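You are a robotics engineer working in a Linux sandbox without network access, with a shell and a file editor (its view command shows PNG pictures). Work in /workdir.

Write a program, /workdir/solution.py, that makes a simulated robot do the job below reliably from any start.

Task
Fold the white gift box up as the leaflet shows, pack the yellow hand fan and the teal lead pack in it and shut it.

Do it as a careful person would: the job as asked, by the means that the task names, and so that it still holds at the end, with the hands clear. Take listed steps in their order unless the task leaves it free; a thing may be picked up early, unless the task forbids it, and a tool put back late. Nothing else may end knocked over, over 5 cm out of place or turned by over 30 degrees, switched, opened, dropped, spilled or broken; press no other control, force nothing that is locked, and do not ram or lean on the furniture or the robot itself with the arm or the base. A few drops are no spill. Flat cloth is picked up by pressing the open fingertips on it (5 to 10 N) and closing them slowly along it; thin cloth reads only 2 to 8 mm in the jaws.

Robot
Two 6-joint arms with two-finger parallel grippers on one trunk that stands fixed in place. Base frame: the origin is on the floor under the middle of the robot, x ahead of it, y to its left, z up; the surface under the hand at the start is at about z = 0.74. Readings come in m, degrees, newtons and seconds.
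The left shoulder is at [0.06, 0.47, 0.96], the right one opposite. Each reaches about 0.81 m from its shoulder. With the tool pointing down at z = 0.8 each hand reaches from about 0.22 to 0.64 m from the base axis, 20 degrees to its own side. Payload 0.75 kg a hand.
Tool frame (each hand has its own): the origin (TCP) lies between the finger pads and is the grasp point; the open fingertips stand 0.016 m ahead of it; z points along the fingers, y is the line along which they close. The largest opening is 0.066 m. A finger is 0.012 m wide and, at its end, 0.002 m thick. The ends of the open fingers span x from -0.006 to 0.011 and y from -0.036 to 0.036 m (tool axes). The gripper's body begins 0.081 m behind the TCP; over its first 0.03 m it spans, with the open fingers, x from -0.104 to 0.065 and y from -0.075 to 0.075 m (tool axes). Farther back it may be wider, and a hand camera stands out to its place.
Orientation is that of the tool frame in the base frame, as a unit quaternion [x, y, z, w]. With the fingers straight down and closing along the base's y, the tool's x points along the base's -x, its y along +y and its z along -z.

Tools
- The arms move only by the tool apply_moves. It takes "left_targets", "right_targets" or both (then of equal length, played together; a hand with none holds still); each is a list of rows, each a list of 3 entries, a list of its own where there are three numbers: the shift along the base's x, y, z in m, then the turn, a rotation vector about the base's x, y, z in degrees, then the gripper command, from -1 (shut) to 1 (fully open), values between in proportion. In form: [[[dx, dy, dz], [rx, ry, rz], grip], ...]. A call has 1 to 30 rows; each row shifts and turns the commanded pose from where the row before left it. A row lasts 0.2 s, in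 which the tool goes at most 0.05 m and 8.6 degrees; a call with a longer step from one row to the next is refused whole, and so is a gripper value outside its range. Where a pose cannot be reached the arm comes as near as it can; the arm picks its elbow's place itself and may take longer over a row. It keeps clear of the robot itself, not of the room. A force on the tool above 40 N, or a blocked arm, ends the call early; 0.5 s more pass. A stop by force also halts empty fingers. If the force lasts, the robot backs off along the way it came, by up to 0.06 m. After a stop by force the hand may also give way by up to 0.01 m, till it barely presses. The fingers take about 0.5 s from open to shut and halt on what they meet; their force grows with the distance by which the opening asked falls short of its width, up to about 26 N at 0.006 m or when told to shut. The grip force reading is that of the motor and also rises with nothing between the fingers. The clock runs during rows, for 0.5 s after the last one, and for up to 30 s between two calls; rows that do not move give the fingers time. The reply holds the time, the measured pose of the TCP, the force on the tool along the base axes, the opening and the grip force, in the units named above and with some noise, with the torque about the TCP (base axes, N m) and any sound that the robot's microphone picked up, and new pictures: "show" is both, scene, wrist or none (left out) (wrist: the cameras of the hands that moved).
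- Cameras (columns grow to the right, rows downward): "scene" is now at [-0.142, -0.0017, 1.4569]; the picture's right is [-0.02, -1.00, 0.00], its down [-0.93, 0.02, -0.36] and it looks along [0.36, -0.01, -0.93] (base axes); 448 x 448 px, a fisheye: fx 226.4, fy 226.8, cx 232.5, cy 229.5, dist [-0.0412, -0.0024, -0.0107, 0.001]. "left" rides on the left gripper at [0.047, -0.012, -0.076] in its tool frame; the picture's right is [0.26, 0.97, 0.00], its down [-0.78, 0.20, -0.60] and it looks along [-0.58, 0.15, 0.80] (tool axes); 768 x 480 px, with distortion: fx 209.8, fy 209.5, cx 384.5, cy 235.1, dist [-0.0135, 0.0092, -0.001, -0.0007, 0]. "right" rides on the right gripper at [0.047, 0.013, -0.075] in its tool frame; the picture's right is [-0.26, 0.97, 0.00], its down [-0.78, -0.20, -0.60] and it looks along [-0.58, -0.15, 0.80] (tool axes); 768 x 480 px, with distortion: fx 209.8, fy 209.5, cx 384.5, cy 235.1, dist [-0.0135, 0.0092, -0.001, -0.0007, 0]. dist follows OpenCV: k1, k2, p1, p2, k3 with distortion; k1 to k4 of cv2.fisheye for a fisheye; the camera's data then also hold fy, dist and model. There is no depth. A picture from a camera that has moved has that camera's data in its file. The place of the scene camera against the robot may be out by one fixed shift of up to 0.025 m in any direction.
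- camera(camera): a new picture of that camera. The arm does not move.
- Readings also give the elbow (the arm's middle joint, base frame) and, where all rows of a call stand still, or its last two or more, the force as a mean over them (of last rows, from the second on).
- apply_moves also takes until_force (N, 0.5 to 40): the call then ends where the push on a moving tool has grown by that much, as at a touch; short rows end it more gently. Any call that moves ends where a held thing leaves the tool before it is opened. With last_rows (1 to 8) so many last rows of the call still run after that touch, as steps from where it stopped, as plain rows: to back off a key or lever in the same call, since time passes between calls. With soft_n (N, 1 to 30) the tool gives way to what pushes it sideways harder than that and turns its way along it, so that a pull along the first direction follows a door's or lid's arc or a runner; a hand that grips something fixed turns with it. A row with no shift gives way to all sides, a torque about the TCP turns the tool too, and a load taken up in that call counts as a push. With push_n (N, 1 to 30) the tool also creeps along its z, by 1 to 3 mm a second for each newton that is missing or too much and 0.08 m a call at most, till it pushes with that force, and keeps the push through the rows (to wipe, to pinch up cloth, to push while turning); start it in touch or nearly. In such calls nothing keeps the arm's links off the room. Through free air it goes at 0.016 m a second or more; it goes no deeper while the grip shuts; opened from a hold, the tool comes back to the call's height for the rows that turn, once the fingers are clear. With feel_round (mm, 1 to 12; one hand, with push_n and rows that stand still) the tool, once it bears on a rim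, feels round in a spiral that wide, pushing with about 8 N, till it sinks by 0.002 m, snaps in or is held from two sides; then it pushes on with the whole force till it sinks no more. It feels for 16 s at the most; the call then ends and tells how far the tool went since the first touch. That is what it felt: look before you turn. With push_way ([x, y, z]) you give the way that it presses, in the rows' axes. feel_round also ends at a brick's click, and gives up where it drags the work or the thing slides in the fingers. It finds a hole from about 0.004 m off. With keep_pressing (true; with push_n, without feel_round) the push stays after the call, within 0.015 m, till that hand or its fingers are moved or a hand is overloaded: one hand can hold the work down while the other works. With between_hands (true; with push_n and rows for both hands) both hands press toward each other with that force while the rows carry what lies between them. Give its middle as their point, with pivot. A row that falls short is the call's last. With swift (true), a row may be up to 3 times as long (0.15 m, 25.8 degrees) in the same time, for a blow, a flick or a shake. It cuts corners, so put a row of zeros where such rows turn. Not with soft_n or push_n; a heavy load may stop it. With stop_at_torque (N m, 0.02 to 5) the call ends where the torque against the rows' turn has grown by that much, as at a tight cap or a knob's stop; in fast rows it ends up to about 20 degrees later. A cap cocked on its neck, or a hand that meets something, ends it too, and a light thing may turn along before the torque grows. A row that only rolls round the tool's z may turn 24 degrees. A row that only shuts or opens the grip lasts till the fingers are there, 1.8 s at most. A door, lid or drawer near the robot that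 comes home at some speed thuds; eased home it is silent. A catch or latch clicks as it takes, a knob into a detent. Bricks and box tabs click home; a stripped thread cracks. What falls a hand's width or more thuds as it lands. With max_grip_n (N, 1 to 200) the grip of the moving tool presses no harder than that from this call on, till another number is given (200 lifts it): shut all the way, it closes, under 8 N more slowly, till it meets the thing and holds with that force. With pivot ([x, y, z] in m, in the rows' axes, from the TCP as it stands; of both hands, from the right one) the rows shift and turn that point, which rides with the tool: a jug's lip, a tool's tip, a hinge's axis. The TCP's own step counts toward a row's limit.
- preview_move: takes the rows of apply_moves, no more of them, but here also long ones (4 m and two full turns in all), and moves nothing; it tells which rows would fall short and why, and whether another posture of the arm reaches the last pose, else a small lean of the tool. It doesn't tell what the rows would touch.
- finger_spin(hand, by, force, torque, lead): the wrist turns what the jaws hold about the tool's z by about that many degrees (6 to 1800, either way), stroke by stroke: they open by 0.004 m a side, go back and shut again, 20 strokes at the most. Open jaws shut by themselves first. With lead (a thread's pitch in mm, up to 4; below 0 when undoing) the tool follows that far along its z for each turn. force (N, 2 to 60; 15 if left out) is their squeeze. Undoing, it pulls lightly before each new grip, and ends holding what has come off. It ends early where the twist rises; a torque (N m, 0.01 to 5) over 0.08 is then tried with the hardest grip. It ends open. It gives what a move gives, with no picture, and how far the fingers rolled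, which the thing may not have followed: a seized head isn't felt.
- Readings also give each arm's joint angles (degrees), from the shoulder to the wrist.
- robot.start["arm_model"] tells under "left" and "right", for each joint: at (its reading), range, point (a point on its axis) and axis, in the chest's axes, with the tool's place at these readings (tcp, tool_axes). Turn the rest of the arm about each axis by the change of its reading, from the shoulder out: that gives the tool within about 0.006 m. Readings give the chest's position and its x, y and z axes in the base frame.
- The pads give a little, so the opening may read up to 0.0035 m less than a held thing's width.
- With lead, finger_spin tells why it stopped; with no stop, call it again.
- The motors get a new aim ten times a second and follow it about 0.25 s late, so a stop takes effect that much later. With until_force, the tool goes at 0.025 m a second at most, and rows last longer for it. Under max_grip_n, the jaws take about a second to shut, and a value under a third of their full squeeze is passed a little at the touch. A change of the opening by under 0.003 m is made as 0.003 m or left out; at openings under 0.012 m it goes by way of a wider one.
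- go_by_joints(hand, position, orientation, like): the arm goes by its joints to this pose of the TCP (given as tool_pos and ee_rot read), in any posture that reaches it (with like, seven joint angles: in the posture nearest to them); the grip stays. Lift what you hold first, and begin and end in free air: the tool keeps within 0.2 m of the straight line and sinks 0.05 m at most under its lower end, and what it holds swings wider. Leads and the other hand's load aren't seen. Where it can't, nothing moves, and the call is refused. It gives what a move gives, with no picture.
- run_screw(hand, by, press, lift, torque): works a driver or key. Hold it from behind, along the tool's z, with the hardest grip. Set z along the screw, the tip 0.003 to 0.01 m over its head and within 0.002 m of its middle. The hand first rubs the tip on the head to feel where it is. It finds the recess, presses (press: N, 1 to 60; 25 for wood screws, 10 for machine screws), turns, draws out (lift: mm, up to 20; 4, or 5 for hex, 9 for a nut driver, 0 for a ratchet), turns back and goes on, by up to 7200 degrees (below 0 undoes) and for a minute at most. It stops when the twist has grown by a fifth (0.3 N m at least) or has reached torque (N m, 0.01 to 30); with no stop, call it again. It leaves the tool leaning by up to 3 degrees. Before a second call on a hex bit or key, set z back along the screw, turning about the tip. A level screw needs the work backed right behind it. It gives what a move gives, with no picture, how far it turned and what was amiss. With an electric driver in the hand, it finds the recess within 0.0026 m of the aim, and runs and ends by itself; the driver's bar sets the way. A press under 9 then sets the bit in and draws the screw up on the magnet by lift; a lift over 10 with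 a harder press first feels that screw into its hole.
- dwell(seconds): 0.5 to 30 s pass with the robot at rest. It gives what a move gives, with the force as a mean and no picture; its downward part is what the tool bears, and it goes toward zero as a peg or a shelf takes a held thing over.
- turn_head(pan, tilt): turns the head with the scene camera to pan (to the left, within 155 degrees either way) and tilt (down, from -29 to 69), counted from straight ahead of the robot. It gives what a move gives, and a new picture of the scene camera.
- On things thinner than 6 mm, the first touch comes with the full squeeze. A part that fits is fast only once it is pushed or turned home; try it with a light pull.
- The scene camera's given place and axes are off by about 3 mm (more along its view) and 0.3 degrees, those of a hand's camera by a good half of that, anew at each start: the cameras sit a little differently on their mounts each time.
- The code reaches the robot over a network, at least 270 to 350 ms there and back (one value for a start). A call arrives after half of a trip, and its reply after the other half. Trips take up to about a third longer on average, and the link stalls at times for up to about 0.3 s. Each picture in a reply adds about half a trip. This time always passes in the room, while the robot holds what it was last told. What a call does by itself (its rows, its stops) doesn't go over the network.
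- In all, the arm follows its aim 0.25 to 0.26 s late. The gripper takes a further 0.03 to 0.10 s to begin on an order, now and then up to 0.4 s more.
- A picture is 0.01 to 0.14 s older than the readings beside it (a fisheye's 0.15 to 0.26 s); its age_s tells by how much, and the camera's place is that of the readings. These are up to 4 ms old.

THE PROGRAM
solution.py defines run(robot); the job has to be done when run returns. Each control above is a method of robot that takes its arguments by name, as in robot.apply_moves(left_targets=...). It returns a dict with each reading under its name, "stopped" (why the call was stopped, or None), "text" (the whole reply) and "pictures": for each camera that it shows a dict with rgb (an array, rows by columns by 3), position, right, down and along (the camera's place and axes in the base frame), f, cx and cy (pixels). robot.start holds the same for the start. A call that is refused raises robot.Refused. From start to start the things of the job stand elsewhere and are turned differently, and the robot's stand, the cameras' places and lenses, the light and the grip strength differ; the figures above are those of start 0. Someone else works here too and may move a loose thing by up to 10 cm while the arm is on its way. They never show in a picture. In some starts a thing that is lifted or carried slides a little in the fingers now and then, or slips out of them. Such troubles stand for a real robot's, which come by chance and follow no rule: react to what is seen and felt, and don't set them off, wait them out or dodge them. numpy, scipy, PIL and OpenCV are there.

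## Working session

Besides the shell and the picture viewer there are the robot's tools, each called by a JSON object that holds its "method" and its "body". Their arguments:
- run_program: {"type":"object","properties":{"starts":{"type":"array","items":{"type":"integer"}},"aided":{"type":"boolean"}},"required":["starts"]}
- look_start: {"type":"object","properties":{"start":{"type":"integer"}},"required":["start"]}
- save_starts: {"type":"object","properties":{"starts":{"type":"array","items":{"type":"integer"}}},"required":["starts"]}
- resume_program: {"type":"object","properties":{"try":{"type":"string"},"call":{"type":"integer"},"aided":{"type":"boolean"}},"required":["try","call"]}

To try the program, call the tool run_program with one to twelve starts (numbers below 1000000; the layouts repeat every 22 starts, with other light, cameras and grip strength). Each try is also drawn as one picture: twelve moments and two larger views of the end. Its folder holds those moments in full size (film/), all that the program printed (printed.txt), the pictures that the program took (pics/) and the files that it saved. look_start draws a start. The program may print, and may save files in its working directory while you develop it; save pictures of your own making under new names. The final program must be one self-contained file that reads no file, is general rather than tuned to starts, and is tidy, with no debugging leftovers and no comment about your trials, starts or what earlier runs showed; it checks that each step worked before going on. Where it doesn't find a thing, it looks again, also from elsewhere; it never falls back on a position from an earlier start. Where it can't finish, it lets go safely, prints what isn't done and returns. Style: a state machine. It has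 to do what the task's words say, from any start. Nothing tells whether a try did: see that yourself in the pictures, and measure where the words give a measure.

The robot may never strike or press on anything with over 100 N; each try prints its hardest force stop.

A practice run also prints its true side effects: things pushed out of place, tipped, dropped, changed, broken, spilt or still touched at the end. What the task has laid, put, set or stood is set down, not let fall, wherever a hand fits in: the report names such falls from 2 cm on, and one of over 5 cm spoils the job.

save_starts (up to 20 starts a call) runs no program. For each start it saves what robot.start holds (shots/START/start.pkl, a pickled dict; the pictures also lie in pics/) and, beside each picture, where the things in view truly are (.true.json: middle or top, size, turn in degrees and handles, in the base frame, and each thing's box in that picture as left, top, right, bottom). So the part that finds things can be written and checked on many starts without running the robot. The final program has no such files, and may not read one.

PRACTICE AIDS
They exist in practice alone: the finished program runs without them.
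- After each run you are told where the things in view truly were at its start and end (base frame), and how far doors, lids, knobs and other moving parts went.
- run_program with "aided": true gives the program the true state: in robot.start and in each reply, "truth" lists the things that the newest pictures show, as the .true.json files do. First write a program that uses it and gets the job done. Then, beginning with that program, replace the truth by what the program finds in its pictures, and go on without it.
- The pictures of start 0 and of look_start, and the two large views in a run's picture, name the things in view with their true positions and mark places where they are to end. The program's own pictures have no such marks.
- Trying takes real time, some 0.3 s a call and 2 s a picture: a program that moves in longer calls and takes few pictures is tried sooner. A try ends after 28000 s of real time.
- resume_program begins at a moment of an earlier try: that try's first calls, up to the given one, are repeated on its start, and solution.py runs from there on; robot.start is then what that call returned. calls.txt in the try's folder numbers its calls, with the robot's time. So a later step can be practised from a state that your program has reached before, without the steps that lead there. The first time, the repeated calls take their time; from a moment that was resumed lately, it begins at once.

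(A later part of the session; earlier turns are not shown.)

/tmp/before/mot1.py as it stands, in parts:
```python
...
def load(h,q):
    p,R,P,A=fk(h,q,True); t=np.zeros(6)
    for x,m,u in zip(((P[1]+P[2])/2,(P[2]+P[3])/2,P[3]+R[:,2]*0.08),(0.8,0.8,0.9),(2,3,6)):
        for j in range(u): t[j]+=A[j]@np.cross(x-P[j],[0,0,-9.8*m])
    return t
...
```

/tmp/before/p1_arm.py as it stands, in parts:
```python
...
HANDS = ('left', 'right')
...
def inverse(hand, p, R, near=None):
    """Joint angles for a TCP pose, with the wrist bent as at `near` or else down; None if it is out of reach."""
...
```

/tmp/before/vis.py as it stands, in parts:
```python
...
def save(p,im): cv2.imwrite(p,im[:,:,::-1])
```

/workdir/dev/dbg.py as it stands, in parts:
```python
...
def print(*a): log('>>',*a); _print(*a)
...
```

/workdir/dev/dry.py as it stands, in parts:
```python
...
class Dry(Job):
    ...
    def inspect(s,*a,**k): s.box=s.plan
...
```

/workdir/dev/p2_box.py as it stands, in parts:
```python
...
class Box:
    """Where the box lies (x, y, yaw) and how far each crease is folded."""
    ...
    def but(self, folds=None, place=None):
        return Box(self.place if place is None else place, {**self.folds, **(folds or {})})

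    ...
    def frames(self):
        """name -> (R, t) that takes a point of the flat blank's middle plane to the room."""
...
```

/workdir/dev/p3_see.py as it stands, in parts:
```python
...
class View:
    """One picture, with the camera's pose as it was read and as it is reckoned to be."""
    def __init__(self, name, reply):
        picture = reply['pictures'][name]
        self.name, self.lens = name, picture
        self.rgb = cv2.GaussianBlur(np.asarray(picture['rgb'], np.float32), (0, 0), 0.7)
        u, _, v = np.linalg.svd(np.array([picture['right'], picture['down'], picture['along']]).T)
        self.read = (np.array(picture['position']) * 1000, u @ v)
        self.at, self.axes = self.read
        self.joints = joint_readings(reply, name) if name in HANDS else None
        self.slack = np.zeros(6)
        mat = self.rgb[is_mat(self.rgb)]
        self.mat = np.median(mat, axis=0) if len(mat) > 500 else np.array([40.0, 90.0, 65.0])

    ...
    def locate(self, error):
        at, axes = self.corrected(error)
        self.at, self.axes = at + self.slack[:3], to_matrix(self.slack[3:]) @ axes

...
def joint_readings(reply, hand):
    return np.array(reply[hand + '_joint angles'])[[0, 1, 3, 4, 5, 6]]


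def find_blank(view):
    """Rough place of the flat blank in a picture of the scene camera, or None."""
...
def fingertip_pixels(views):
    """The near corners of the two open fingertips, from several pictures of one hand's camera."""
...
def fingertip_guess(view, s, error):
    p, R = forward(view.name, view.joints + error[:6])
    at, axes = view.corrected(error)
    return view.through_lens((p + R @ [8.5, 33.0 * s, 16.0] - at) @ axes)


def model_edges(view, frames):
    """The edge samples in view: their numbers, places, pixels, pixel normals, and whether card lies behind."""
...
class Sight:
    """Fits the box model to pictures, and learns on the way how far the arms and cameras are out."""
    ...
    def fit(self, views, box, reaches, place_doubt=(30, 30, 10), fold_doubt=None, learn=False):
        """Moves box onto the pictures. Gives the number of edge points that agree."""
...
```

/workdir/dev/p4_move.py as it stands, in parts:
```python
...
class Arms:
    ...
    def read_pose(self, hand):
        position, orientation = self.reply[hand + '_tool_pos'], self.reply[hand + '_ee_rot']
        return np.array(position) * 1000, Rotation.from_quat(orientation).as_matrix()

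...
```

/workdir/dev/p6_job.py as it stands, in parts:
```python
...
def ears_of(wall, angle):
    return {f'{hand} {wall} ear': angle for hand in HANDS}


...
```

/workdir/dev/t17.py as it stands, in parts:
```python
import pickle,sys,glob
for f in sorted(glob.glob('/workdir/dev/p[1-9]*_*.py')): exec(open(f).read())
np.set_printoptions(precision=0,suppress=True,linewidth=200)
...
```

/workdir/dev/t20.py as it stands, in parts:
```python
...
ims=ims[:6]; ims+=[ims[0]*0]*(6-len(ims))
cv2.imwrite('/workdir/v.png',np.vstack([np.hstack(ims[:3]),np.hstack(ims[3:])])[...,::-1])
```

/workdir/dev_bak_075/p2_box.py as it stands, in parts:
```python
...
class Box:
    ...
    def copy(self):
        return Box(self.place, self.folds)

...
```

```bash
cd /workdir; cat dev/ov.py; for s in 200 201 202 203 204 205 206 207 208 209 210 211; do echo -n "$s: "; ls runs/094_start$s/pics | grep json | sed 's/.json//; s/_left/l/; s/_right/r/; s/_scene/s/' | tr '\n' ' '; echo; done
```

```text
"""ov.py RUN n[:hand].. : wrist picture of call n with the model drawn in (gauge-corrected truth)"""
import sys,glob
exec(open('/workdir/dev/viewer.py').read().split("if __name__")[0])
L=pickle.load(open(sorted(glob.glob(f'/workdir/runs/{sys.argv[1]}*'))[-1]+'/log.pkl','rb')); ims=[]
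for a in sys.argv[2:]:
    n,_,c=a.partition(':'); l=[l for l in L if l['n']==int(n)][0]
    for h in l['r']['pictures']:
        if c and h[0]!=c[0]: continue
        v=View(h,l['r']); v.locate(l['error'][h]); st=pickle.loads(l['state']); b=Box(**st['box']) if 'own' in c or l['tb'] is None else logged(l)[0]
        im=(255*(l['r']['pictures'][h]['rgb']/255)**.75).astype(np.uint8); k=2 if 'z' not in c else 4; im=cv2.resize(im,None,fx=k,fy=k,interpolation=cv2.INTER_CUBIC)
        if 'raw' not in c:
          for p in model_edges(v,b.frames())[2]: cv2.circle(im,tuple(np.round((p+.5)*k-.5).astype(int)),1,(255,0,0),-1)
        if h=='scene': im=cv2.resize(im[70*k:270*k,72*k:392*k],(768,480))
        else:
            im=im[::-1,::-1]
            im=cv2.resize(im,(768,480),interpolation=cv2.INTER_AREA) if 'z' not in c else cv2.resize(im[130*k:370*k,192*k:576*k],(768,480),interpolation=cv2.INTER_AREA)
        im=im.copy(); cv2.putText(im,f"{n} {h} {l['tag']}",(3,14),0,.5,(255,255,0)); ims.append(im)
sheet(ims,min(2,len(ims)))
200: 000l 000r 000s 003s 004l 004r 005l 005r 007l 007r 008l 008r 011s 012l 013r 015r 018r 032s 033l 034r 039l 072r 078r 124l 130l 131r 136r 160l 161r 174l 175r 188l 189r 193l 215r 238l 239r 242r 283l 284r 286r 288r 290l 305l 306r 309l 312l 314l 317r 330l 331r 333l 337l 338r 344s 345l 358s 359l 360r 394l 395r 398l 
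201: 000l 000r 000s 003s 004l 004r 005l 005r 007l 007r 008l 008r 011s 012l 013r 016r 018r 033s 034l 035r 037l 040l 057r 085l 090l 125r 132l 133r 137r 161l 162r 175l 176r 189l 190r 193l 215r 238l 239r 242r 283l 284r 287r 289r 291l 307l 308r 310l 313l 315l 317r 331l 332r 334l 339l 340r 347s 348l 361s 362l 363r 395l 396r 398l 
202: 000l 000r 000s 003s 004l 004r 005l 005r 007l 007r 008l 008r 011s 012l 013r 015s 016l 017r 021l 023l 040l 069r 075r 120l 126l 127r 130r 154l 155r 167l 168r 181l 182r 185l 207r 230l 231r 234r 271l 272r 275r 277r 279l 295l 296r 298l 301l 304l 306r 319l 321r 323l 326l 327r 334s 335l 348s 349l 350r 385l 386r 388l 
203: 000l 000r 000s 003s 004l 004r 005l 005r 007l 007r 008l 008r 011s 012l 013r 016r 018r 032s 033l 034r 038l 040l 059r 089l 095l 136r 143l 144r 148r 164l 165r 177l 178r 191l 192r 195l 225r 247l 248r 251r 287l 288r 290r 292r 295l 310l 311r 315l 318l 320l 322r 336l 337r 339l 342l 343r 350s 351l 364s 365l 366r 401l 402r 405l 
204: 000l 000r 000s 003s 004l 004r 005l 005r 007l 007r 008l 008r 011s 012l 013r 017r 019r 033s 034l 035r 039l 041l 060r 089l 094l 132r 139l 140r 144r 162l 163r 177l 178r 190l 191r 195l 227r 257l 258r 261r 296l 297r 300r 302r 304l 320l 321r 323l 327l 329l 331r 345l 346r 349l 352l 353r 359s 360l 374s 375l 376r 406l 407r 409l 
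205: 000l 000r 000s 003s 004l 004r 005l 005r 007l 007r 008l 008r 011s 012l 013r 016r 018r 033s 034l 035r 038l 042l 044l 062r 089l 094l 135r 142l 143r 147r 178l 179r 191l 193r 204l 205r 210l 233r 263l 264r 268r 301l 302r 304r 306r 309l 324l 325r 328l 331l 333l 335r 349l 350r 352l 355l 356r 364s 365l 378s 379l 380r 415l 416r 418l 
206: 000l 000r 000s 003s 004l 004r 005l 005r 007l 007r 008l 008r 011s 012l 013r 017r 020r 034s 035l 036r 040l 042l 061r 090l 096l 139r 145l 146r 151r 176l 177r 191l 192r 204l 205r 209l 234r 260l 261r 264r 299l 300r 303r 305r 307r 309r 311l 327l 328r 330l 335l 337l 339r 352l 353r 356l 360l 361r 368s 369l 382s 383l 384r 420l 421r 424l 432s 433l 434r 445l 446r 448l 457s 458l 459r 468l 469r 471l 479s 480l 481r 491l 492r 495l 
207: 000l 000r 000s 003s 004l 004r 005l 005r 007l 007r 008l 008r 013s 014l 015r 019r 021r 034s 035l 036r 040l 043l 061r 104l 109l 151r 157l 158r 163r 202l 203r 213s 214l 215r 223l 224r 235s 236l 237r 246s 247l 248r 
208: 000l 000r 000s 003s 004l 004r 005l 005r 007l 007r 008l 008r 011s 012l 013r 017r 019r 034s 035l 036r 038l 041l 043l 045l 062r 090l 095l 137r 143l 144r 147r 178l 179r 193l 194r 206l 207r 211l 233r 262l 263r 267r 307l 308r 310r 312r 314l 330l 331r 333l 339l 341l 343r 358l 359r 361l 365l 366r 374s 375l 388s 389l 390r 422l 423r 425l 
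209: 000l 000r 000s 003s 004l 004r 005l 005r 007l 007r 008l 008r 011s 012l 013r 015r 018r 032s 033l 034r 036l 040l 043l 045l 065l 086r 091r 133l 138l 139r 143r 167l 168r 180l 181r 194l 195r 198l 220r 247l 248r 252r 290l 291r 293r 296r 298l 313l 314r 316l 321l 323l 325r 340l 341r 343l 347l 348r 355s 356l 369s 370l 371r 404l 405r 408l 
210: 000l 000r 000s 003s 004l 004r 005l 005r 007l 007r 008l 008r 011s 012l 013r 016r 019r 035s 036l 037r 041l 043l 062l 090r 096r 134l 141l 142r 146r 182l 183r 195l 196r 210l 211r 215l 239r 264l 265r 269r 306l 307r 309r 311r 313l 329l 330r 332l 335l 337l 339l 341r 356l 357r 359l 363l 364r 370s 371l 384s 385l 386r 417l 418r 420l 
211: 000l 000r 000s 003s 004l 004r 005l 005r 007l 007r 008l 008r 011s 012l 013r 017r 019r 033s 034l 035r 039l 041l 043l 060r 097l 102l 138r 144l 145r 148r 171l 172r 186l 187r 201l 202r 206l 228r 251l 252r 255r 290l 291r 293r 295r 297l 312l 313r 315l 320l 322l 324r 339l 340r 342l 345l 346r 354s 355l 369s 370l 371r 405l 406r 409l 
```

```bash
cd /workdir; cat > dev/rep.py <<'E'
"""replay helpers for tidy (unlogged) runs: views from the saved pictures"""
import sys,glob,json,pickle,os
src=''.join(open(f).read()+'\n' for f in sorted(glob.glob('/workdir/dev/p[1-9]*_*.py')))
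exec(src)
from PIL import Image
np.set_printoptions(precision=1,suppress=True,linewidth=200)
class Rep:
    def __init__(s,run,start):
        s.d=f'/workdir/runs/{run}_start{start}/pics/'; s.start=pickle.load(open(f'/workdir/shots/{start}/start.pkl','rb')); s.mount={}
        for h in HANDS:
            p=np.array(s.start[h+'_tool_pos'])*1000; R=Rotation.from_quat(s.start[h+'_ee_rot']).as_matrix(); c=s.start['pictures'][h]
            s.mount[h]=((np.array(c['position'])*1000-p)@R,R.T@np.array([c['right'],c['down'],c['along']]).T)
    def view(s,n,name):
        f=s.d+'%03d_%s'%(n,name); c=json.load(open(f+'.json')); c['rgb']=np.array(Image.open(f+'.png').convert('RGB')); r={'pictures':{name:c}}
        if name in HANDS:
            A=np.array([c['right'],c['down'],c['along']]).T; R=Rotation.from_matrix(A@np.linalg.inv(s.mount[name][1])).as_matrix(); p=np.array(c['position'])*1000-R@s.mount[name][0]
            r[name+'_joint angles']=np.insert(inverse(name,p,R),2,0)
        v=View(name,r)
        if hasattr(s,'sight'): v.locate(s.sight.error[name])
        return v
    def survey(s):
        s.sight=Sight(); box=find_blank(s.view(3,'scene')); views=[s.view(3,'scene')]+[s.view(n,h) for n in(4,5,7,8) for h in HANDS]
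        for h in HANDS:
            own=[v for v in views if v.name==h]; s.sight.fingertips[h]=(own[0],fingertip_pixels(own))
        n=s.sight.fit(views,box,(40,30,20,12,6,3,3),learn=True); s.views=views; return n,box
def draw(v,box,label=''):
    im=(255*(np.asarray(v.lens['rgb'])/255)**.75).astype(np.uint8); k=2; im=cv2.resize(im,None,fx=k,fy=k,interpolation=cv2.INTER_CUBIC)
    if box is not None:
        for p in model_edges(v,box.frames())[2]: cv2.circle(im,tuple(np.round((p+.5)*k-.5).astype(int)),2,(255,0,0),-1)
    im=cv2.resize(im[70*k:270*k,72*k:392*k],(640,400)) if v.name=='scene' else cv2.resize(im[::-1,::-1],(640,400),interpolation=cv2.INTER_AREA)
    im=im.copy(); cv2.putText(im,label,(3,14),0,.5,(255,255,0)); return im
def show(ims,c=2):
    while len(ims)%c: ims.append(ims[0]*0)
    Image.fromarray(np.vstack([np.hstack(ims[i:i+c]) for i in range(0,len(ims),c)])).save('/workdir/v.png')
E
cat > dev/r1.py <<'E'
exec(open('/workdir/dev/rep.py').read())
r=Rep('094',207); n,box=r.survey(); print(n,box.place)
for k,e in r.sight.error.items(): print(k,e)
for h in HANDS:
    v,f=r.sight.fingertips[h]; print(h,f,[fingertip_guess(v,s,r.sight.error[h]) for s in(1,-1)],[fingertip_guess(v,s,np.zeros(12)) for s in(1,-1)])
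show([draw(v,box) for v in r.views[1:7]])
E
python3 dev/r1.py
```

```text
1609 [300.1 -56.6 -14.6]
left [ 0.8  0.3 -0.2 -2.3  0.   2.   0.7  1.5  0.1 -0.1 -0.  -0.1]
scene [  5.  -16.5  -8.8  -0.1  -0.1   0.1]
right [ 0.1  0.6 -0.6 -0.5  0.9 -1.7  1.1  0.8  2.4  0.1  0.2  0. ]
left [array([450.9, 205.4]), array([312.6, 170.6])] [array([450.8, 205.1]), array([312.9, 170.8])] [array([454.6, 204.5]), array([317. , 170.3])]
right [array([451.9, 175.1]), array([312.1, 209.6])] [array([451.8, 175. ]), array([312. , 209.2])] [array([451.5, 169.4]), array([313.2, 203.8])]
```

View /workdir/v.png

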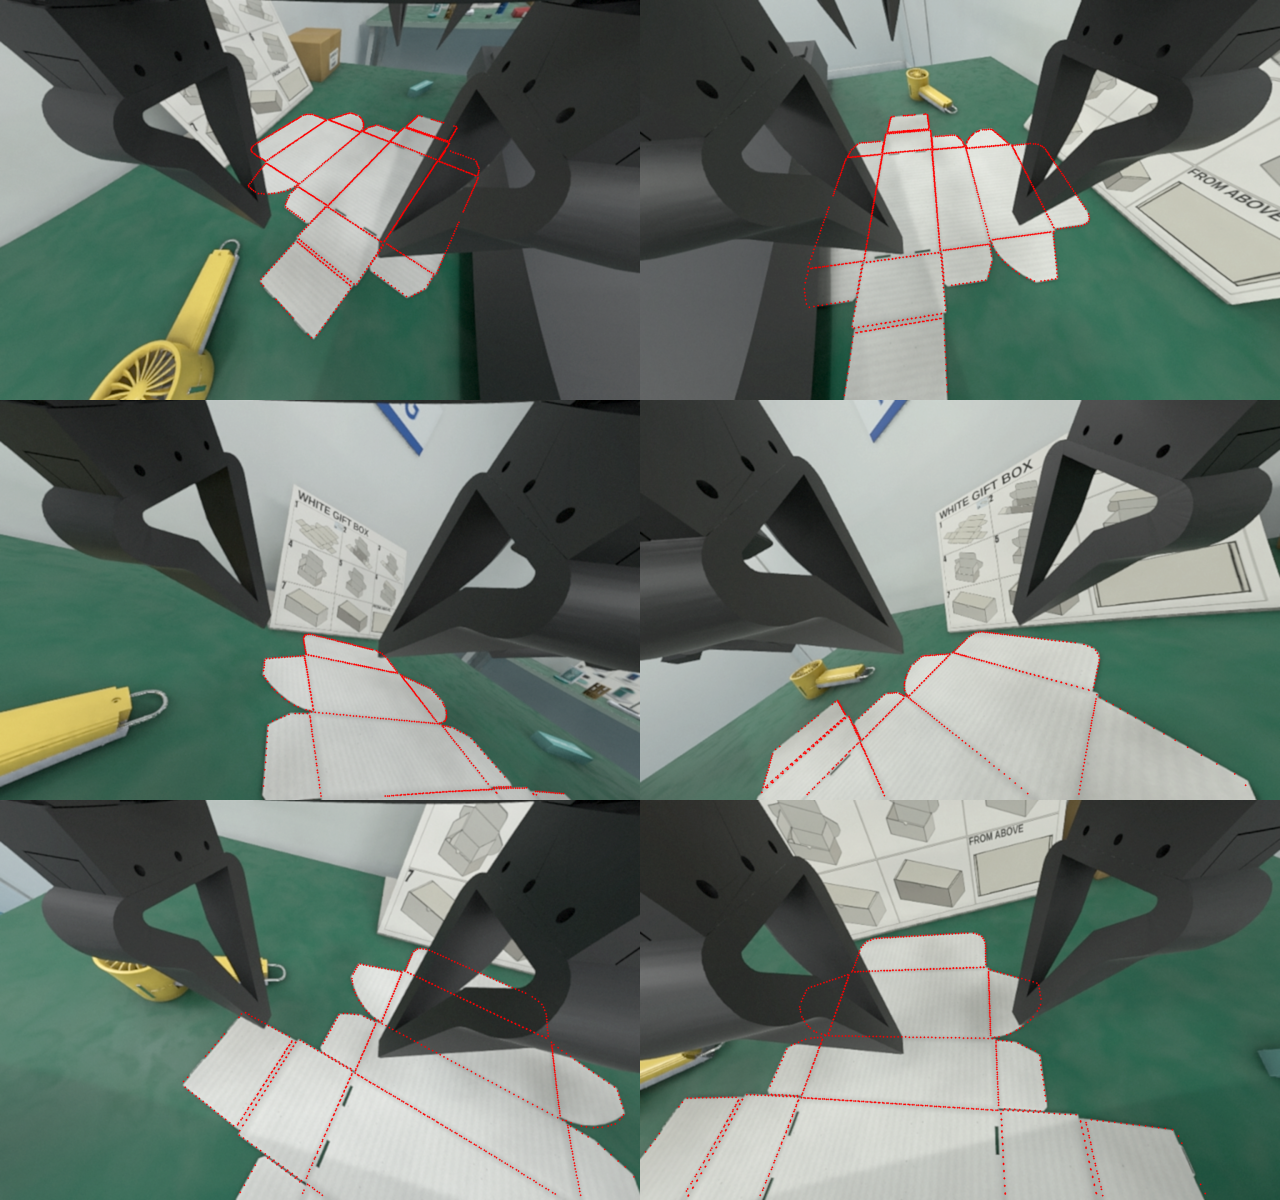

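```bash
cd /workdir; cat > dev/r2.py <<'E'
exec(open('/workdir/dev/rep.py').read())
r=Rep('094',207); n,box=r.survey()
class H(Hands):
    def __init__(s): s.sight=r.sight; s.latched=set()
    def view(s,c): return r.view(s.ns[c],c)
h=H(); ims=[]
def short(n): return n if ' ' not in n else ''.join(w[0] for w in n.split())
def insp(ns,folds=(),trust=250):
    h.ns=ns; h.inspect(list(ns),folds,trust); b=h.box
    print(ns,b.place,' '.join('%s=%.0f'%(short(f),a) for f,a in b.folds.items() if abs(a)>5))
    for c in ns:
        if c!='scene': ims.append(draw(h.view(c),b,str(ns[c])))
h.box=h.plan=Box([398,0,0]).but({'back':82,'lid':-79,'left wing':88,'right wing':88,**ears_of('back',-25)})
insp({'left':157,'right':158},['back','lid'])
insp({'right':163})
h.plan=h.box.but({'front':88,**ears_of('front',-32)})
insp({'left':202,'right':203},['front'])
insp({'scene':213,'left':214,'right':215},[],0)
insp({'left':223,'right':224})
insp({'scene':235,'left':236,'right':237},[],0)
insp({'scene':246,'left':247,'right':248},[],0)
show(ims[3:11])
E
python3 dev/r2.py
```

```text
{'left': 157, 'right': 158} [391.3   7.   -0.3] back=82 lid=-85 lbe=-37 lw=86 rbe=-30 rw=74
{'right': 163} [392.5   6.4  -0.8] back=81 lid=-84 lbe=-37 lw=85 rbe=-30 rw=74
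{'left': 202, 'right': 203} [400.    5.1   3.2] front=91 back=83 lid=-84 lfe=-37 lbe=-37 lw=85 rfe=-37 rbe=-31 rw=73
{'scene': 213, 'left': 214, 'right': 215} [387.7   9.5  11.4] front=89 back=77 lid=-102 lfe=-37 lbe=-33 lw=89 rfe=-36 rbe=-27 rw=23
{'left': 223, 'right': 224} [385.5   6.9  -0.8] front=85 back=80 lid=-88 lfe=-37 lbe=-32 lw=88 rfe=-37 rbe=-36 rw=25
{'scene': 235, 'left': 236, 'right': 237} [385.1   7.4  -1.1] front=90 back=82 lid=-91 lfe=-36 lbe=-33 lw=85 rfe=-36 rbe=-33 rw=23
{'scene': 246, 'left': 247, 'right': 248} [382.    8.1  -2.2] front=89 back=82 lid=-91 lfe=-36 lbe=-31 lw=87 rfe=-36 rbe=-36 rw=23
```

View /workdir/v.png

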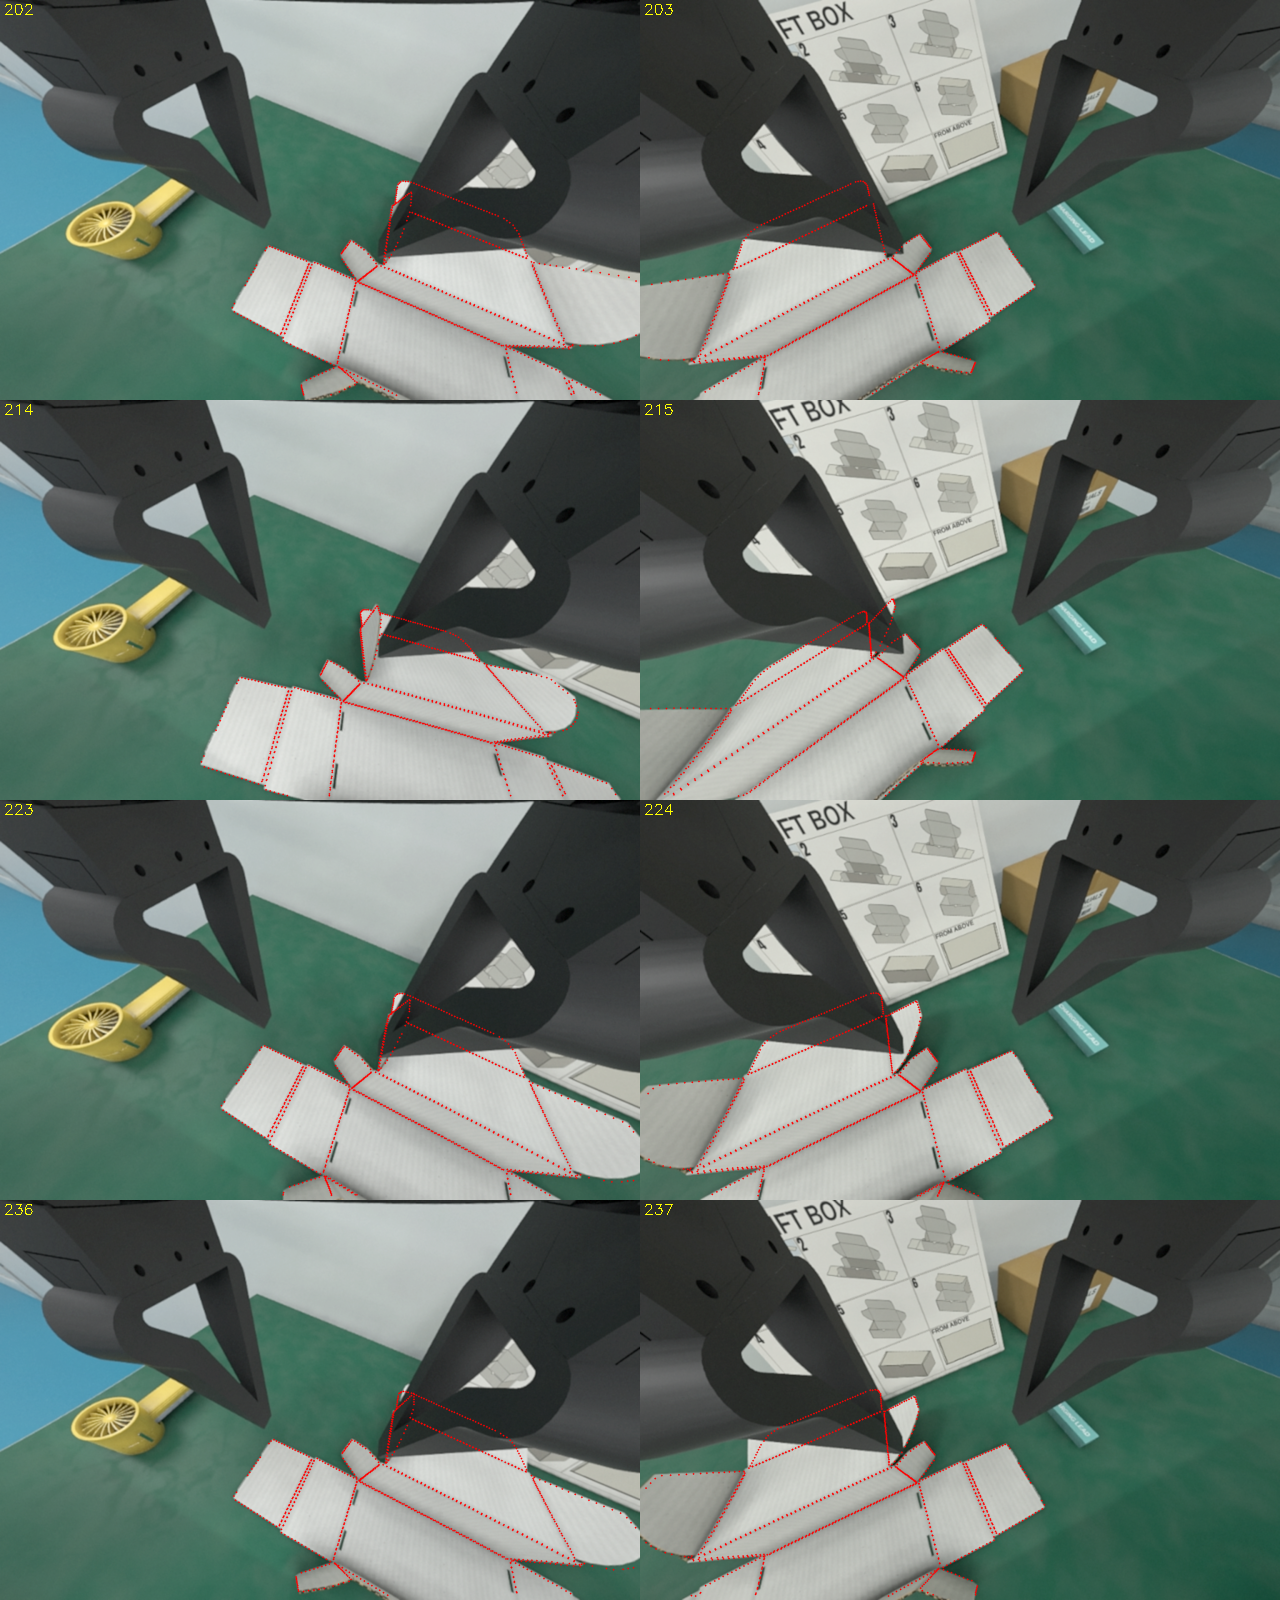

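```bash
cd /workdir; cat > dev/q14.py <<'E'
import glob,pickle,sys,re
for d in sorted(glob.glob('/workdir/runs/09[0-3]_start*')):
    t=open(d+'/dbg.txt').read().split('\n'); out=[]; st=''
    for l in t:
        if l.startswith('=='): st=l[3:].split(' t')[0]
        if 'turn in the front' in st: break
        if l.startswith('#'):
            for m in re.finditer(r'\b([lr]w)=(-?\d+)',l):
                if 'centre' in st or 'back wall' in st and 'crease_win' in l or 'scoop' in l: 
                    if 'crease_win' in l or 'scoop' in l: continue
                if 'crease_bac' in l and 40>int(m.group(2)): continue
                out.append('%s:%s%s'%(l.split()[1].split('<')[0][:6],m.group(1)[0],m.group(2)))
    print(d[-12:],' '.join(out)[-190:])
E
python3 dev/q14.py; cat dev/dry.py | head -80; cat dev/dall
```

```text
090_start110  crease:l89 crease:r82 crease:l87 crease:r77 travel:r70 carry:l81 travel:l85 travel:r78 pinch_:l91 pinch_:r89 turn_i:l77 fold_w:l163 fold_w:r158 fold_w:r160 unclam:l94 swing_:r158 unclam:r91
090_start113  travel:r70 carry:l85 carry:l82 travel:l84 travel:r79 pinch_:l88 pinch_:r90 turn_i:l80 fold_w:l161 fold_w:r164 unclam:l91 unclam:r95 fold_w:l165 fold_w:r166 fold_w:l162 unclam:l95 unclam:r98
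090_start115 ettle:r166 swing_:l172 swing_:r171 unclam:r100 back_o:l137 back_o:l104 fold_w:l165 fold_w:r161 fold_w:l172 fold_w:r163 unclam:l104 swing_:l172 swing_:r168 unclam:r100 back_o:l145 back_o:l104
090_start116 r164 unclam:l91 unclam:r96 fold_w:l160 fold_w:r166 fold_w:l158 unclam:l92 back_o:r146 back_o:r99 fold_w:l163 fold_w:r164 fold_w:l161 unclam:l94 swing_:r166 back_o:r146 back_o:r130 travel:r99
090_start117 r81 pinch_:l91 pinch_:r90 turn_i:l81 fold_w:l164 fold_w:r161 unclam:l93 unclam:r93 swing_:l172 back_o:l126 back_o:l103 swing_:l172 back_o:l138 back_o:l104 swing_:l172 back_o:l136 back_o:l104
090_start118 _w:r162 fold_w:l164 unclam:l93 unclam:r94 swing_:l98 back_o:l101 back_o:l93 swing_:l102 back_o:l105 back_o:l93 swing_:l102 back_o:l113 back_o:l93 swing_:l98 swing_:r92 back_o:l100 back_o:l93
090_start119 n_i:l81 fold_w:l159 fold_w:r164 fold_w:r166 unclam:l90 unclam:r96 swing_:l101 back_o:l103 back_o:l90 swing_:l98 back_o:l101 back_o:l90 swing_:l98 back_o:l101 back_o:l90 swing_:l98 back_o:l90
090_start120 :l82 fold_w:l165 fold_w:r156 unclam:l95 unclam:r90 fold_w:l163 fold_w:r167 fold_w:l161 fold_w:r165 unclam:l95 back_o:r144 back_o:r99 fold_w:l164 fold_w:r165 fold_w:l160 unclam:l97 unclam:r98
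090_start121 rn_i:r81 fold_w:l165 fold_w:r161 fold_w:l161 unclam:l94 unclam:r93 swing_:l101 back_o:l104 back_o:l94 swing_:l97 back_o:l100 back_o:l94 swing_:l97 back_o:l99 back_o:l94 swing_:l97 back_o:l94
090_start122 :r165 unclam:l91 swing_:r169 unclam:r99 fold_w:l162 fold_w:r164 fold_w:r161 unclam:l94 back_o:r138 back_o:r113 travel:r99 swing_:l99 back_o:l101 back_o:l94 swing_:l117 back_o:l114 back_o:l94
090_start123 2 travel:l86 travel:r79 pinch_:l88 pinch_:r90 turn_i:l82 fold_w:l161 fold_w:r163 unclam:l92 unclam:r94 back_o:l94 back_o:l84 swing_:l92 back_o:l87 swing_:l92 back_o:l83 swing_:l93 back_o:l72
/090_start42 6 carry:l82 travel:l89 travel:r83 pinch_:l97 pinch_:r89 turn_i:l82 travel:l80 fold_w:l161 fold_w:r162 fold_w:l163 unclam:l93 unclam:r93 swing_:l95 back_o:l73 swing_:l93 back_o:l88 swing_:l93
091_start124 r73 crease:r88 crease:l84 crease:r86 crease:l81 travel:l74 travel:r88 carry:r86 carry:r82 travel:l82 travel:r86 pinch_:l91 pinch_:r93 turn_i:r81 fold_w:l164 fold_w:r162 unclam:l95 unclam:r94
091_start125 l88 crease:r79 travel:r70 carry:l86 carry:l82 fold_f:r72 travel:l85 travel:r81 pinch_:l88 pinch_:r91 turn_i:l82 let_go:r89 fold_w:l163 fold_w:r161 unclam:l94 unclam:r92 lower_:r94 tuck_f:r92
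091_start126  crease:l88 crease:r78 travel:r71 carry:l86 carry:l82 travel:l85 travel:r80 pinch_:l91 pinch_:r90 turn_i:l80 fold_w:l163 fold_w:r163 fold_w:l165 fold_w:r161 unclam:l94 swing_:r165 unclam:r95
091_start127 50 crease:l60 crease:l72 crease:l88 crease:r83 crease:l86 crease:r79 travel:r71 carry:l82 travel:l87 travel:r82 pinch_:l92 pinch_:r91 turn_i:l79 fold_w:l158 fold_w:r165 unclam:l89 unclam:r96
091_start128 2 crease:l87 crease:r82 crease:r79 travel:r71 carry:l82 travel:l88 travel:r80 pinch_:r93 turn_i:l82 turn_i:r91 fold_w:l162 fold_w:r160 fold_w:l164 unclam:l94 unclam:r92 lower_:r95 tuck_f:r92
091_start129 r50 crease:r60 crease:r73 crease:r88 crease:l82 crease:r86 crease:l79 travel:l76 travel:r88 carry:r86 carry:r82 travel:l82 settle:l84 pinch_:l90 fold_w:l159 fold_w:r166 unclam:l92 unclam:r97
091_start130 60 crease:l73 crease:l88 crease:r82 crease:r78 travel:r70 carry:l86 carry:l82 travel:l86 travel:r80 pinch_:l91 pinch_:r91 turn_i:l81 fold_w:l160 fold_w:r162 fold_w:l163 unclam:l92 unclam:r94
091_start131 86 crease:l88 crease:r79 travel:r71 carry:l85 carry:l82 travel:l86 travel:r79 settle:l84 settle:r81 pinch_:l92 pinch_:r89 turn_i:l79 fold_w:l161 fold_w:r161 fold_w:l163 unclam:l92 unclam:r94
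091_start132 l73 crease:l88 crease:r82 crease:l86 crease:r79 travel:r73 settle:l88 carry:l86 carry:l82 travel:l85 travel:r79 pinch_:l92 pinch_:r90 turn_i:l79 fold_w:l166 fold_w:r161 unclam:l95 unclam:r92
091_start133 73 crease:l90 crease:r80 crease:l88 crease:r77 carry:l86 carry:l82 travel:l86 travel:r84 pinch_:l92 pinch_:r91 turn_i:l82 let_go:r89 fold_w:l160 fold_w:r164 fold_w:l162 unclam:l92 unclam:r96
091_start134 87 crease:l82 crease:r85 crease:l76 crease:r88 travel:l71 carry:r86 carry:r82 travel:l78 travel:r86 pinch_:l91 pinch_:r90 turn_i:r80 fold_w:l164 fold_w:r160 fold_w:r162 unclam:l95 unclam:r94
091_start135 5 crease:l88 crease:r78 travel:r71 carry:l86 carry:l82 travel:l86 travel:r81 pinch_:l90 pinch_:r91 turn_i:l79 crease:r89 fold_w:l158 fold_w:r166 fold_w:r164 fold_w:l160 unclam:l90 unclam:r96
092_start136 72 crease:r87 crease:l82 crease:r84 crease:l78 crease:r88 travel:l70 carry:r86 carry:r82 travel:l79 pinch_:l89 pinch_:r88 turn_i:r81 fold_w:l162 fold_w:r160 fold_w:r162 unclam:l94 unclam:r95
092_start137 0 crease:l73 crease:l87 crease:r91 crease:r81 crease:r77 travel:r74 carry:l82 travel:l84 travel:r81 pinch_:l87 pinch_:r90 turn_i:l82 fold_w:l162 fold_w:r160 fold_w:r162 unclam:l93 unclam:r93
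092_start138 r81 crease:l86 crease:r78 travel:r71 carry:l88 carry:l86 carry:l82 travel:l86 travel:r80 pinch_:l90 pinch_:r91 turn_i:l82 roll_s:r89 fold_w:l160 fold_w:r162 fold_w:r165 unclam:l90 unclam:r96
092_start139 81 crease:l86 crease:r76 travel:l88 crease:l86 carry:l82 travel:l85 travel:r81 pinch_:l90 pinch_:r87 turn_i:l82 travel:l80 fold_w:l161 fold_w:r161 unclam:l92 unclam:r92 lower_:r94 lower_:r92
092_start140 l50 crease:l60 crease:l73 crease:l88 crease:r82 crease:r79 travel:r71 carry:l86 carry:l82 travel:l85 travel:r80 pinch_:r92 turn_i:l82 travel:r90 fold_w:l159 fold_w:r163 unclam:l90 unclam:r94
092_start141 88 crease:r82 crease:l86 crease:l88 crease:r79 travel:r70 carry:l86 carry:l82 travel:l85 travel:r78 pinch_:l92 pinch_:r90 turn_i:l81 fold_w:l168 fold_w:r161 fold_w:l166 unclam:l96 unclam:r94
092_start142 7 crease:r84 crease:l85 crease:l87 crease:r77 travel:r74 carry:l82 travel:l85 travel:r80 pinch_:l88 pinch_:r91 turn_i:l82 fold_w:l156 fold_w:r169 fold_w:r165 unclam:l87 unclam:r96 lower_:l89
092_start143 2 crease:r85 crease:l78 crease:r87 travel:l71 carry:r82 travel:l78 travel:r85 pinch_:l88 pinch_:r91 turn_i:r81 fold_w:l164 fold_w:r159 fold_w:l162 unclam:l94 unclam:r91 lower_:r94 lower_:r91
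092_start144 84 crease:r87 crease:l82 travel:l70 carry:r83 travel:l78 pinch_:l89 pinch_:r86 turn_i:r82 take_w:r88 carry:r85 carry:r83 fold_w:l163 fold_w:r160 fold_w:r162 fold_w:l165 unclam:l95 unclam:r94
092_start145 l73 crease:l88 crease:r82 crease:l86 crease:l88 crease:r78 travel:r71 carry:l86 carry:l82 travel:r79 settle:l84 pinch_:l87 pinch_:r91 turn_i:l82 fold_w:l162 fold_w:r164 unclam:l93 unclam:r95
092_start150 60 crease:l72 crease:l88 crease:r82 crease:l86 crease:r80 travel:r70 carry:l82 travel:l84 travel:r79 pinch_:l92 pinch_:r91 turn_i:l80 pinch_:r89 fold_w:l161 fold_w:r165 unclam:l92 unclam:r96
092_start153 1 crease:l86 crease:l88 crease:r78 travel:r70 carry:l85 carry:l82 travel:l85 travel:r81 pinch_:l95 pinch_:r90 turn_i:l78 fold_w:l165 fold_w:r160 fold_w:l169 fold_w:l167 unclam:l97 unclam:r92
093_start146 r60 crease:r72 crease:r88 crease:l84 crease:r86 crease:l81 crease:r88 travel:l74 carry:r86 carry:r82 travel:l82 pinch_:l89 pinch_:r86 turn_i:r82 fold_w:l167 fold_w:r159 unclam:l97 unclam:r90
093_start147 l73 crease:l88 crease:r83 crease:l86 crease:l88 crease:r79 travel:r70 carry:l86 carry:l83 travel:l86 travel:r81 pinch_:l91 pinch_:r90 turn_i:l81 fold_w:l159 fold_w:r164 unclam:l91 unclam:r95
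093_start148 87 crease:r83 crease:l85 crease:l88 crease:r79 travel:r73 carry:l82 travel:l84 travel:r83 pinch_:l88 pinch_:r91 turn_i:l82 fold_w:l163 fold_w:r162 unclam:l93 unclam:r93 lower_:r95 tuck_f:r93
093_start149 40 crease:l50 crease:l60 crease:l72 crease:l87 crease:r81 crease:r78 travel:r70 carry:l82 travel:l84 travel:r80 pinch_:l91 pinch_:r90 turn_i:l80 fold_w:l164 fold_w:r160 unclam:l93 unclam:r91
093_start151 60 crease:r72 crease:r87 crease:l81 crease:r85 crease:l76 crease:r87 travel:l71 carry:r82 travel:l78 travel:r84 pinch_:l91 pinch_:r82 turn_i:r80 fold_w:l159 fold_w:r164 unclam:l91 unclam:r95
093_start152 l72 crease:l88 crease:r81 crease:l86 crease:l88 crease:r79 travel:r72 carry:l86 carry:l82 travel:l84 travel:r79 pinch_:l93 pinch_:r89 turn_i:l78 fold_w:l161 fold_w:r163 unclam:l92 unclam:r95
093_start154 50 crease:l60 crease:l72 crease:l88 crease:r81 crease:l86 crease:r78 travel:r70 carry:l82 travel:l85 travel:r79 pinch_:l93 pinch_:r90 turn_i:l77 fold_w:l164 fold_w:r161 unclam:l93 unclam:r92
093_start155 l50 crease:l60 crease:l73 crease:l88 crease:r83 crease:r81 crease:r78 carry:l86 carry:l82 travel:l85 travel:r83 pinch_:r92 turn_i:l82 turn_i:r90 fold_w:l162 fold_w:r164 unclam:l92 unclam:r95
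093_start156 arry:r85 carry:r82 travel:l78 travel:r84 settle:r82 pinch_:l88 pinch_:r85 turn_i:r82 let_go:r80 fold_w:l165 fold_w:r156 fold_w:l169 fold_w:r158 fold_w:l171 fold_w:r161 unclam:l100 unclam:r93
093_start157 0 crease:l72 crease:l87 crease:r81 crease:r78 travel:r71 carry:l82 travel:l85 travel:r81 pinch_:l91 pinch_:r90 turn_i:l79 travel:r88 fold_w:l162 fold_w:r166 fold_w:r162 unclam:l93 unclam:r94
093_start166  crease:l85 crease:r85 crease:l81 crease:r87 travel:l70 carry:r82 travel:l80 travel:r85 pinch_:l90 pinch_:r88 turn_i:r80 fold_w:l164 fold_w:r160 fold_w:l162 fold_w:l164 unclam:l94 unclam:r92
093_start177 l87 crease:r78 travel:r74 carry:l85 carry:l82 travel:l87 travel:r80 settle:l85 pinch_:l94 pinch_:r89 turn_i:l80 fold_w:l164 fold_w:r162 unclam:l95 unclam:r94 squeez:l92 lower_:r96 lower_:r94
"""dry.py x,y,yaw|all step,step [eyes] [moves] : kinematic dry run, reports reach and clearance, draws the end pose of moves"""
import sys,os
exec(open(os.path.dirname(os.path.abspath(__file__))+'/viewer.py').read().split("if __name__")[0])
for f in('p5_hands','p6_job','p7_pack','p8_lid','p9_run'): exec(open(f'{D}/{f}.py').read())
np.set_printoptions(precision=0,suppress=True,linewidth=200)
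exec('def caller'+open(D+'/dbg.py').read().split('def caller')[1].split('OUT=')[0])
LAY=[(365,-142,-29),(305,-15,-31),(312,18,4),(331,29,-7),(338,-105,30),(341,78,-24),(259,34,-14),(337,9,-9),(296,-35,-16),(299,-58,-15),(323,2,-30),(291,80,13),(318,58,-6),(332,-47,0),(254,22,5),(297,-46,2),(283,-63,-4),(281,18,-10),(287,-13,-6),(329,-56,24),(282,-70,-24),(286,-5,-23)]
TH=[((522,285,-55),(353,-448,29)),((439,250,139),(326,-320,-145)),((448,446,-15),(440,-285,-155)),((549,343,13),(421,-259,108)),((510,328,47),(312,-442,-11)),((553,484,107),(510,-275,-106)),((428,422,74),(420,-283,80)),((540,305,-92),(391,-346,-88)),((388,401,90),(542,-295,-152)),((451,248,-67),(295,-485,-116)),((339,397,154),(363,-354,-33)),((433,377,113),(486,-211,34)),((437,383,13),(570,-195,61)),((507,245,-12),(480,-331,77)),((250,371,147),(374,-389,-11)),((504,304,-79),(413,-484,146)),((380,341,-58),(405,-329,-14)),((514,338,-45),(490,-234,69)),((450,432,-149),(424,-341,107)),((431,339,126),(320,-406,152)),((406,406,-71),(278,-391,-70)),((312,425,110),(352,-410,-48))]
class Dry(Job):
    def __init__(s,place):
        s.box=s.plan=Box(place); s.clicks=0; s.ims=[]; s.t=0; s.n=0; s.eyes=''; s.only=None; s.shape=None; s.mute=False; s.places={}; s.latched=set(); s.creased=set(); s.load=None; s.flap_rest=0
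        s.near,s.far=sorted(HANDS,key=lambda h:np.linalg.norm(s.wing_grip(h,s.box).tip-shoulder(h)))
        s.goal={h:lookout(h,310,SIDE[h]*130+np.clip(place[1],-60,60),110,50,30) for h in HANDS}; s.q={h:s.goal[h].joints(h) for h in HANDS}
        s.reply={'text':'click','stopped':None}
    def pose(s,h): return s.goal[h]
    def settle(s,*a): pass
    def recover(s,*a): pass
    def view(s,c): return s
    def seek(s,t):
        for x,y,spin in((330,380,0),(380,160,0),(460,480,45),(330,300,90))[:int(os.environ.get('S',1))]: s.travel({h:lookout(h,x,y*k,230,spin) for h,k in SIDE.items()})
        return s.true[t]
    def lies_still(s,*a): return True
    def bedded(s,*a): return True
    def seen_inside(s,t):
        try: Job.seen_inside(s,t)
        except AttributeError: s.go_aside('left')
        return True
    def lid_is_past(s,a): return True
    def verify(s,*a): s.box=s.plan
    def holds(s,*a): return True
    def pinches(s,*a): return True
    def roof_angles(s): return Job.roof_angles(s)[0],120
    def gap(s,h): return max(s.goal[h].gap,9)
    def call(s,*a,**k): pass
    def look(s,*a,**k):
        if k.get('folds',{}).get('flap') and os.environ.get('REST'):
            s.box.folds['lid']=float(os.environ['REST'])-90; s.box.place=s.box.place+np.array(eval(os.environ.get('OFF','0,0,0')))
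    def inspect(s,*a,**k): s.box=s.plan
    def move(s,paths,step=30,turn=7,rest=0,**k):
        tag=caller(); s.n+=1; s.clicks+=1; W={}; free='travel' in tag or 'let_go' in tag; s.shape=None if free else s.plan if 0 else None
        paths={h:p if isinstance(p,list) else [p] for h,p in paths.items()}
        B=box_solids(s.shape if s.shape and not free else s.box)
        for i in range(max(map(len,paths.values()))):
            legs={h:(s.goal[h],p[min(i,len(p)-1)]) for h,p in paths.items()}
            n=1+int(max(max(np.linalg.norm(b.tip-a.tip)/step,np.linalg.norm(to_vector(b.axes@a.axes.T))/turn) for a,b in legs.values())); s.t+=n*.2
            for j in range(1,n+1):
                for h,(a,b) in legs.items():
                    s.goal[h]=a.toward(b,j/n); q=s.goal[h].joints(h,s.q[h])
                    if q is None: W[h+' UNREACH']=s.goal[h].tip; continue
                    if (q<JOINT_MIN).any() or (q>JOINT_MAX).any() or np.abs(q-s.q[h]).max()>60: W[h+' LIMIT']=q.round()
                    if q[4]<15: W[h+' singular']=min(W.get(h+' singular',99),round(q[4]))
                    if q[2]<30: W[h+' stretched']=round(q[2])
                    s.q[h]=q
                if (j==n or j%3==0) and not s.mute:
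                    S={h:hand_solids(s.goal[h],h) for h in HANDS}
                    hits=[('L'+a,'R'+b,d) for a,b,d in near(S["left"],S["right"],int(os.environ.get("C",24)))]
                    for h in paths:
                        hits+=[(h[0]+a,b,d) for a,b,d in near(S[h],ROOM,22) if not(b=='table' and(a[0]=='f' or d>12))]
                        if free: hits+=[(h[0]+a,b,d) for a,b,d in near(S[h],B,3) if not(a[0]=='f' and b=='floor')]
                    for a,b,d in hits: W[a+'/'+b]=min(W.get(a+'/'+b,99),d)
        s.t+=0.9+rest*.2
        for h in HANDS if not s.mute else():
            for a,b,d in near(hand_solids(s.goal[h],h),B,5):
                if os.environ.get('F') and(a[0]!='f' or a=='fore'): W[h[0]+a+'/'+b]=d
        if W and not s.mute: print(' ',s.n,tag,str(W).replace("'",'').replace('array',''))
        if(s.only is None and not free) or s.n in(s.only or()): s.ims+=[draw(s.shape if s.shape and not free else s.box,s.goal,s.box.axes@EYES[e],text='%d %s'%(s.n,tag),size=(260,240),scale=.6) for e in s.eyes if not s.mute]
        if free: s.shape=None
        return True
if __name__=='__main__':
    a=sys.argv[1]
    for place in LAY if a=='all' else [LAY[int(i)] for i in a.split(',')]:
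        m=Dry(place); m.true=dict(zip((HAND_FAN,LEAD_PACK),np.array(TH[LAY.index(place)],float))); m.eyes=sys.argv[3] if len(sys.argv)>3 else ''; print(LAY.index(place),place)
        if len(sys.argv)>4: m.only=list(map(int,sys.argv[4:]))
        names=still_to_do('clear the table'); loud=sys.argv[2].split(',')
        for k,name in enumerate(names):
            m.mute=not any(w in name for w in loud); STATES[name][0](m)
            if not any(w in n for w in loud for n in names[k+1:]): break
    print('time',round(m.t))
    if m.ims: sheet(m.ims,5 if len(m.eyes)==1 else 6 if len(m.eyes)==3 else 4)
#!/bin/bash
# dall LAYOUTS STEPS : dry runs, two at a time
cd /workdir; echo $1 | tr ',' '\n' | xargs -P2 -I{} sh -c "OMP_NUM_THREADS=1 timeout 120 python3 dev/dry.py {} '$2' > /tmp/dry_{}.txt 2>&1"; for i in $(echo $1 | tr ',' ' '); do grep -v '^time' /tmp/dry_$i.txt | cut -c1-220; done
```

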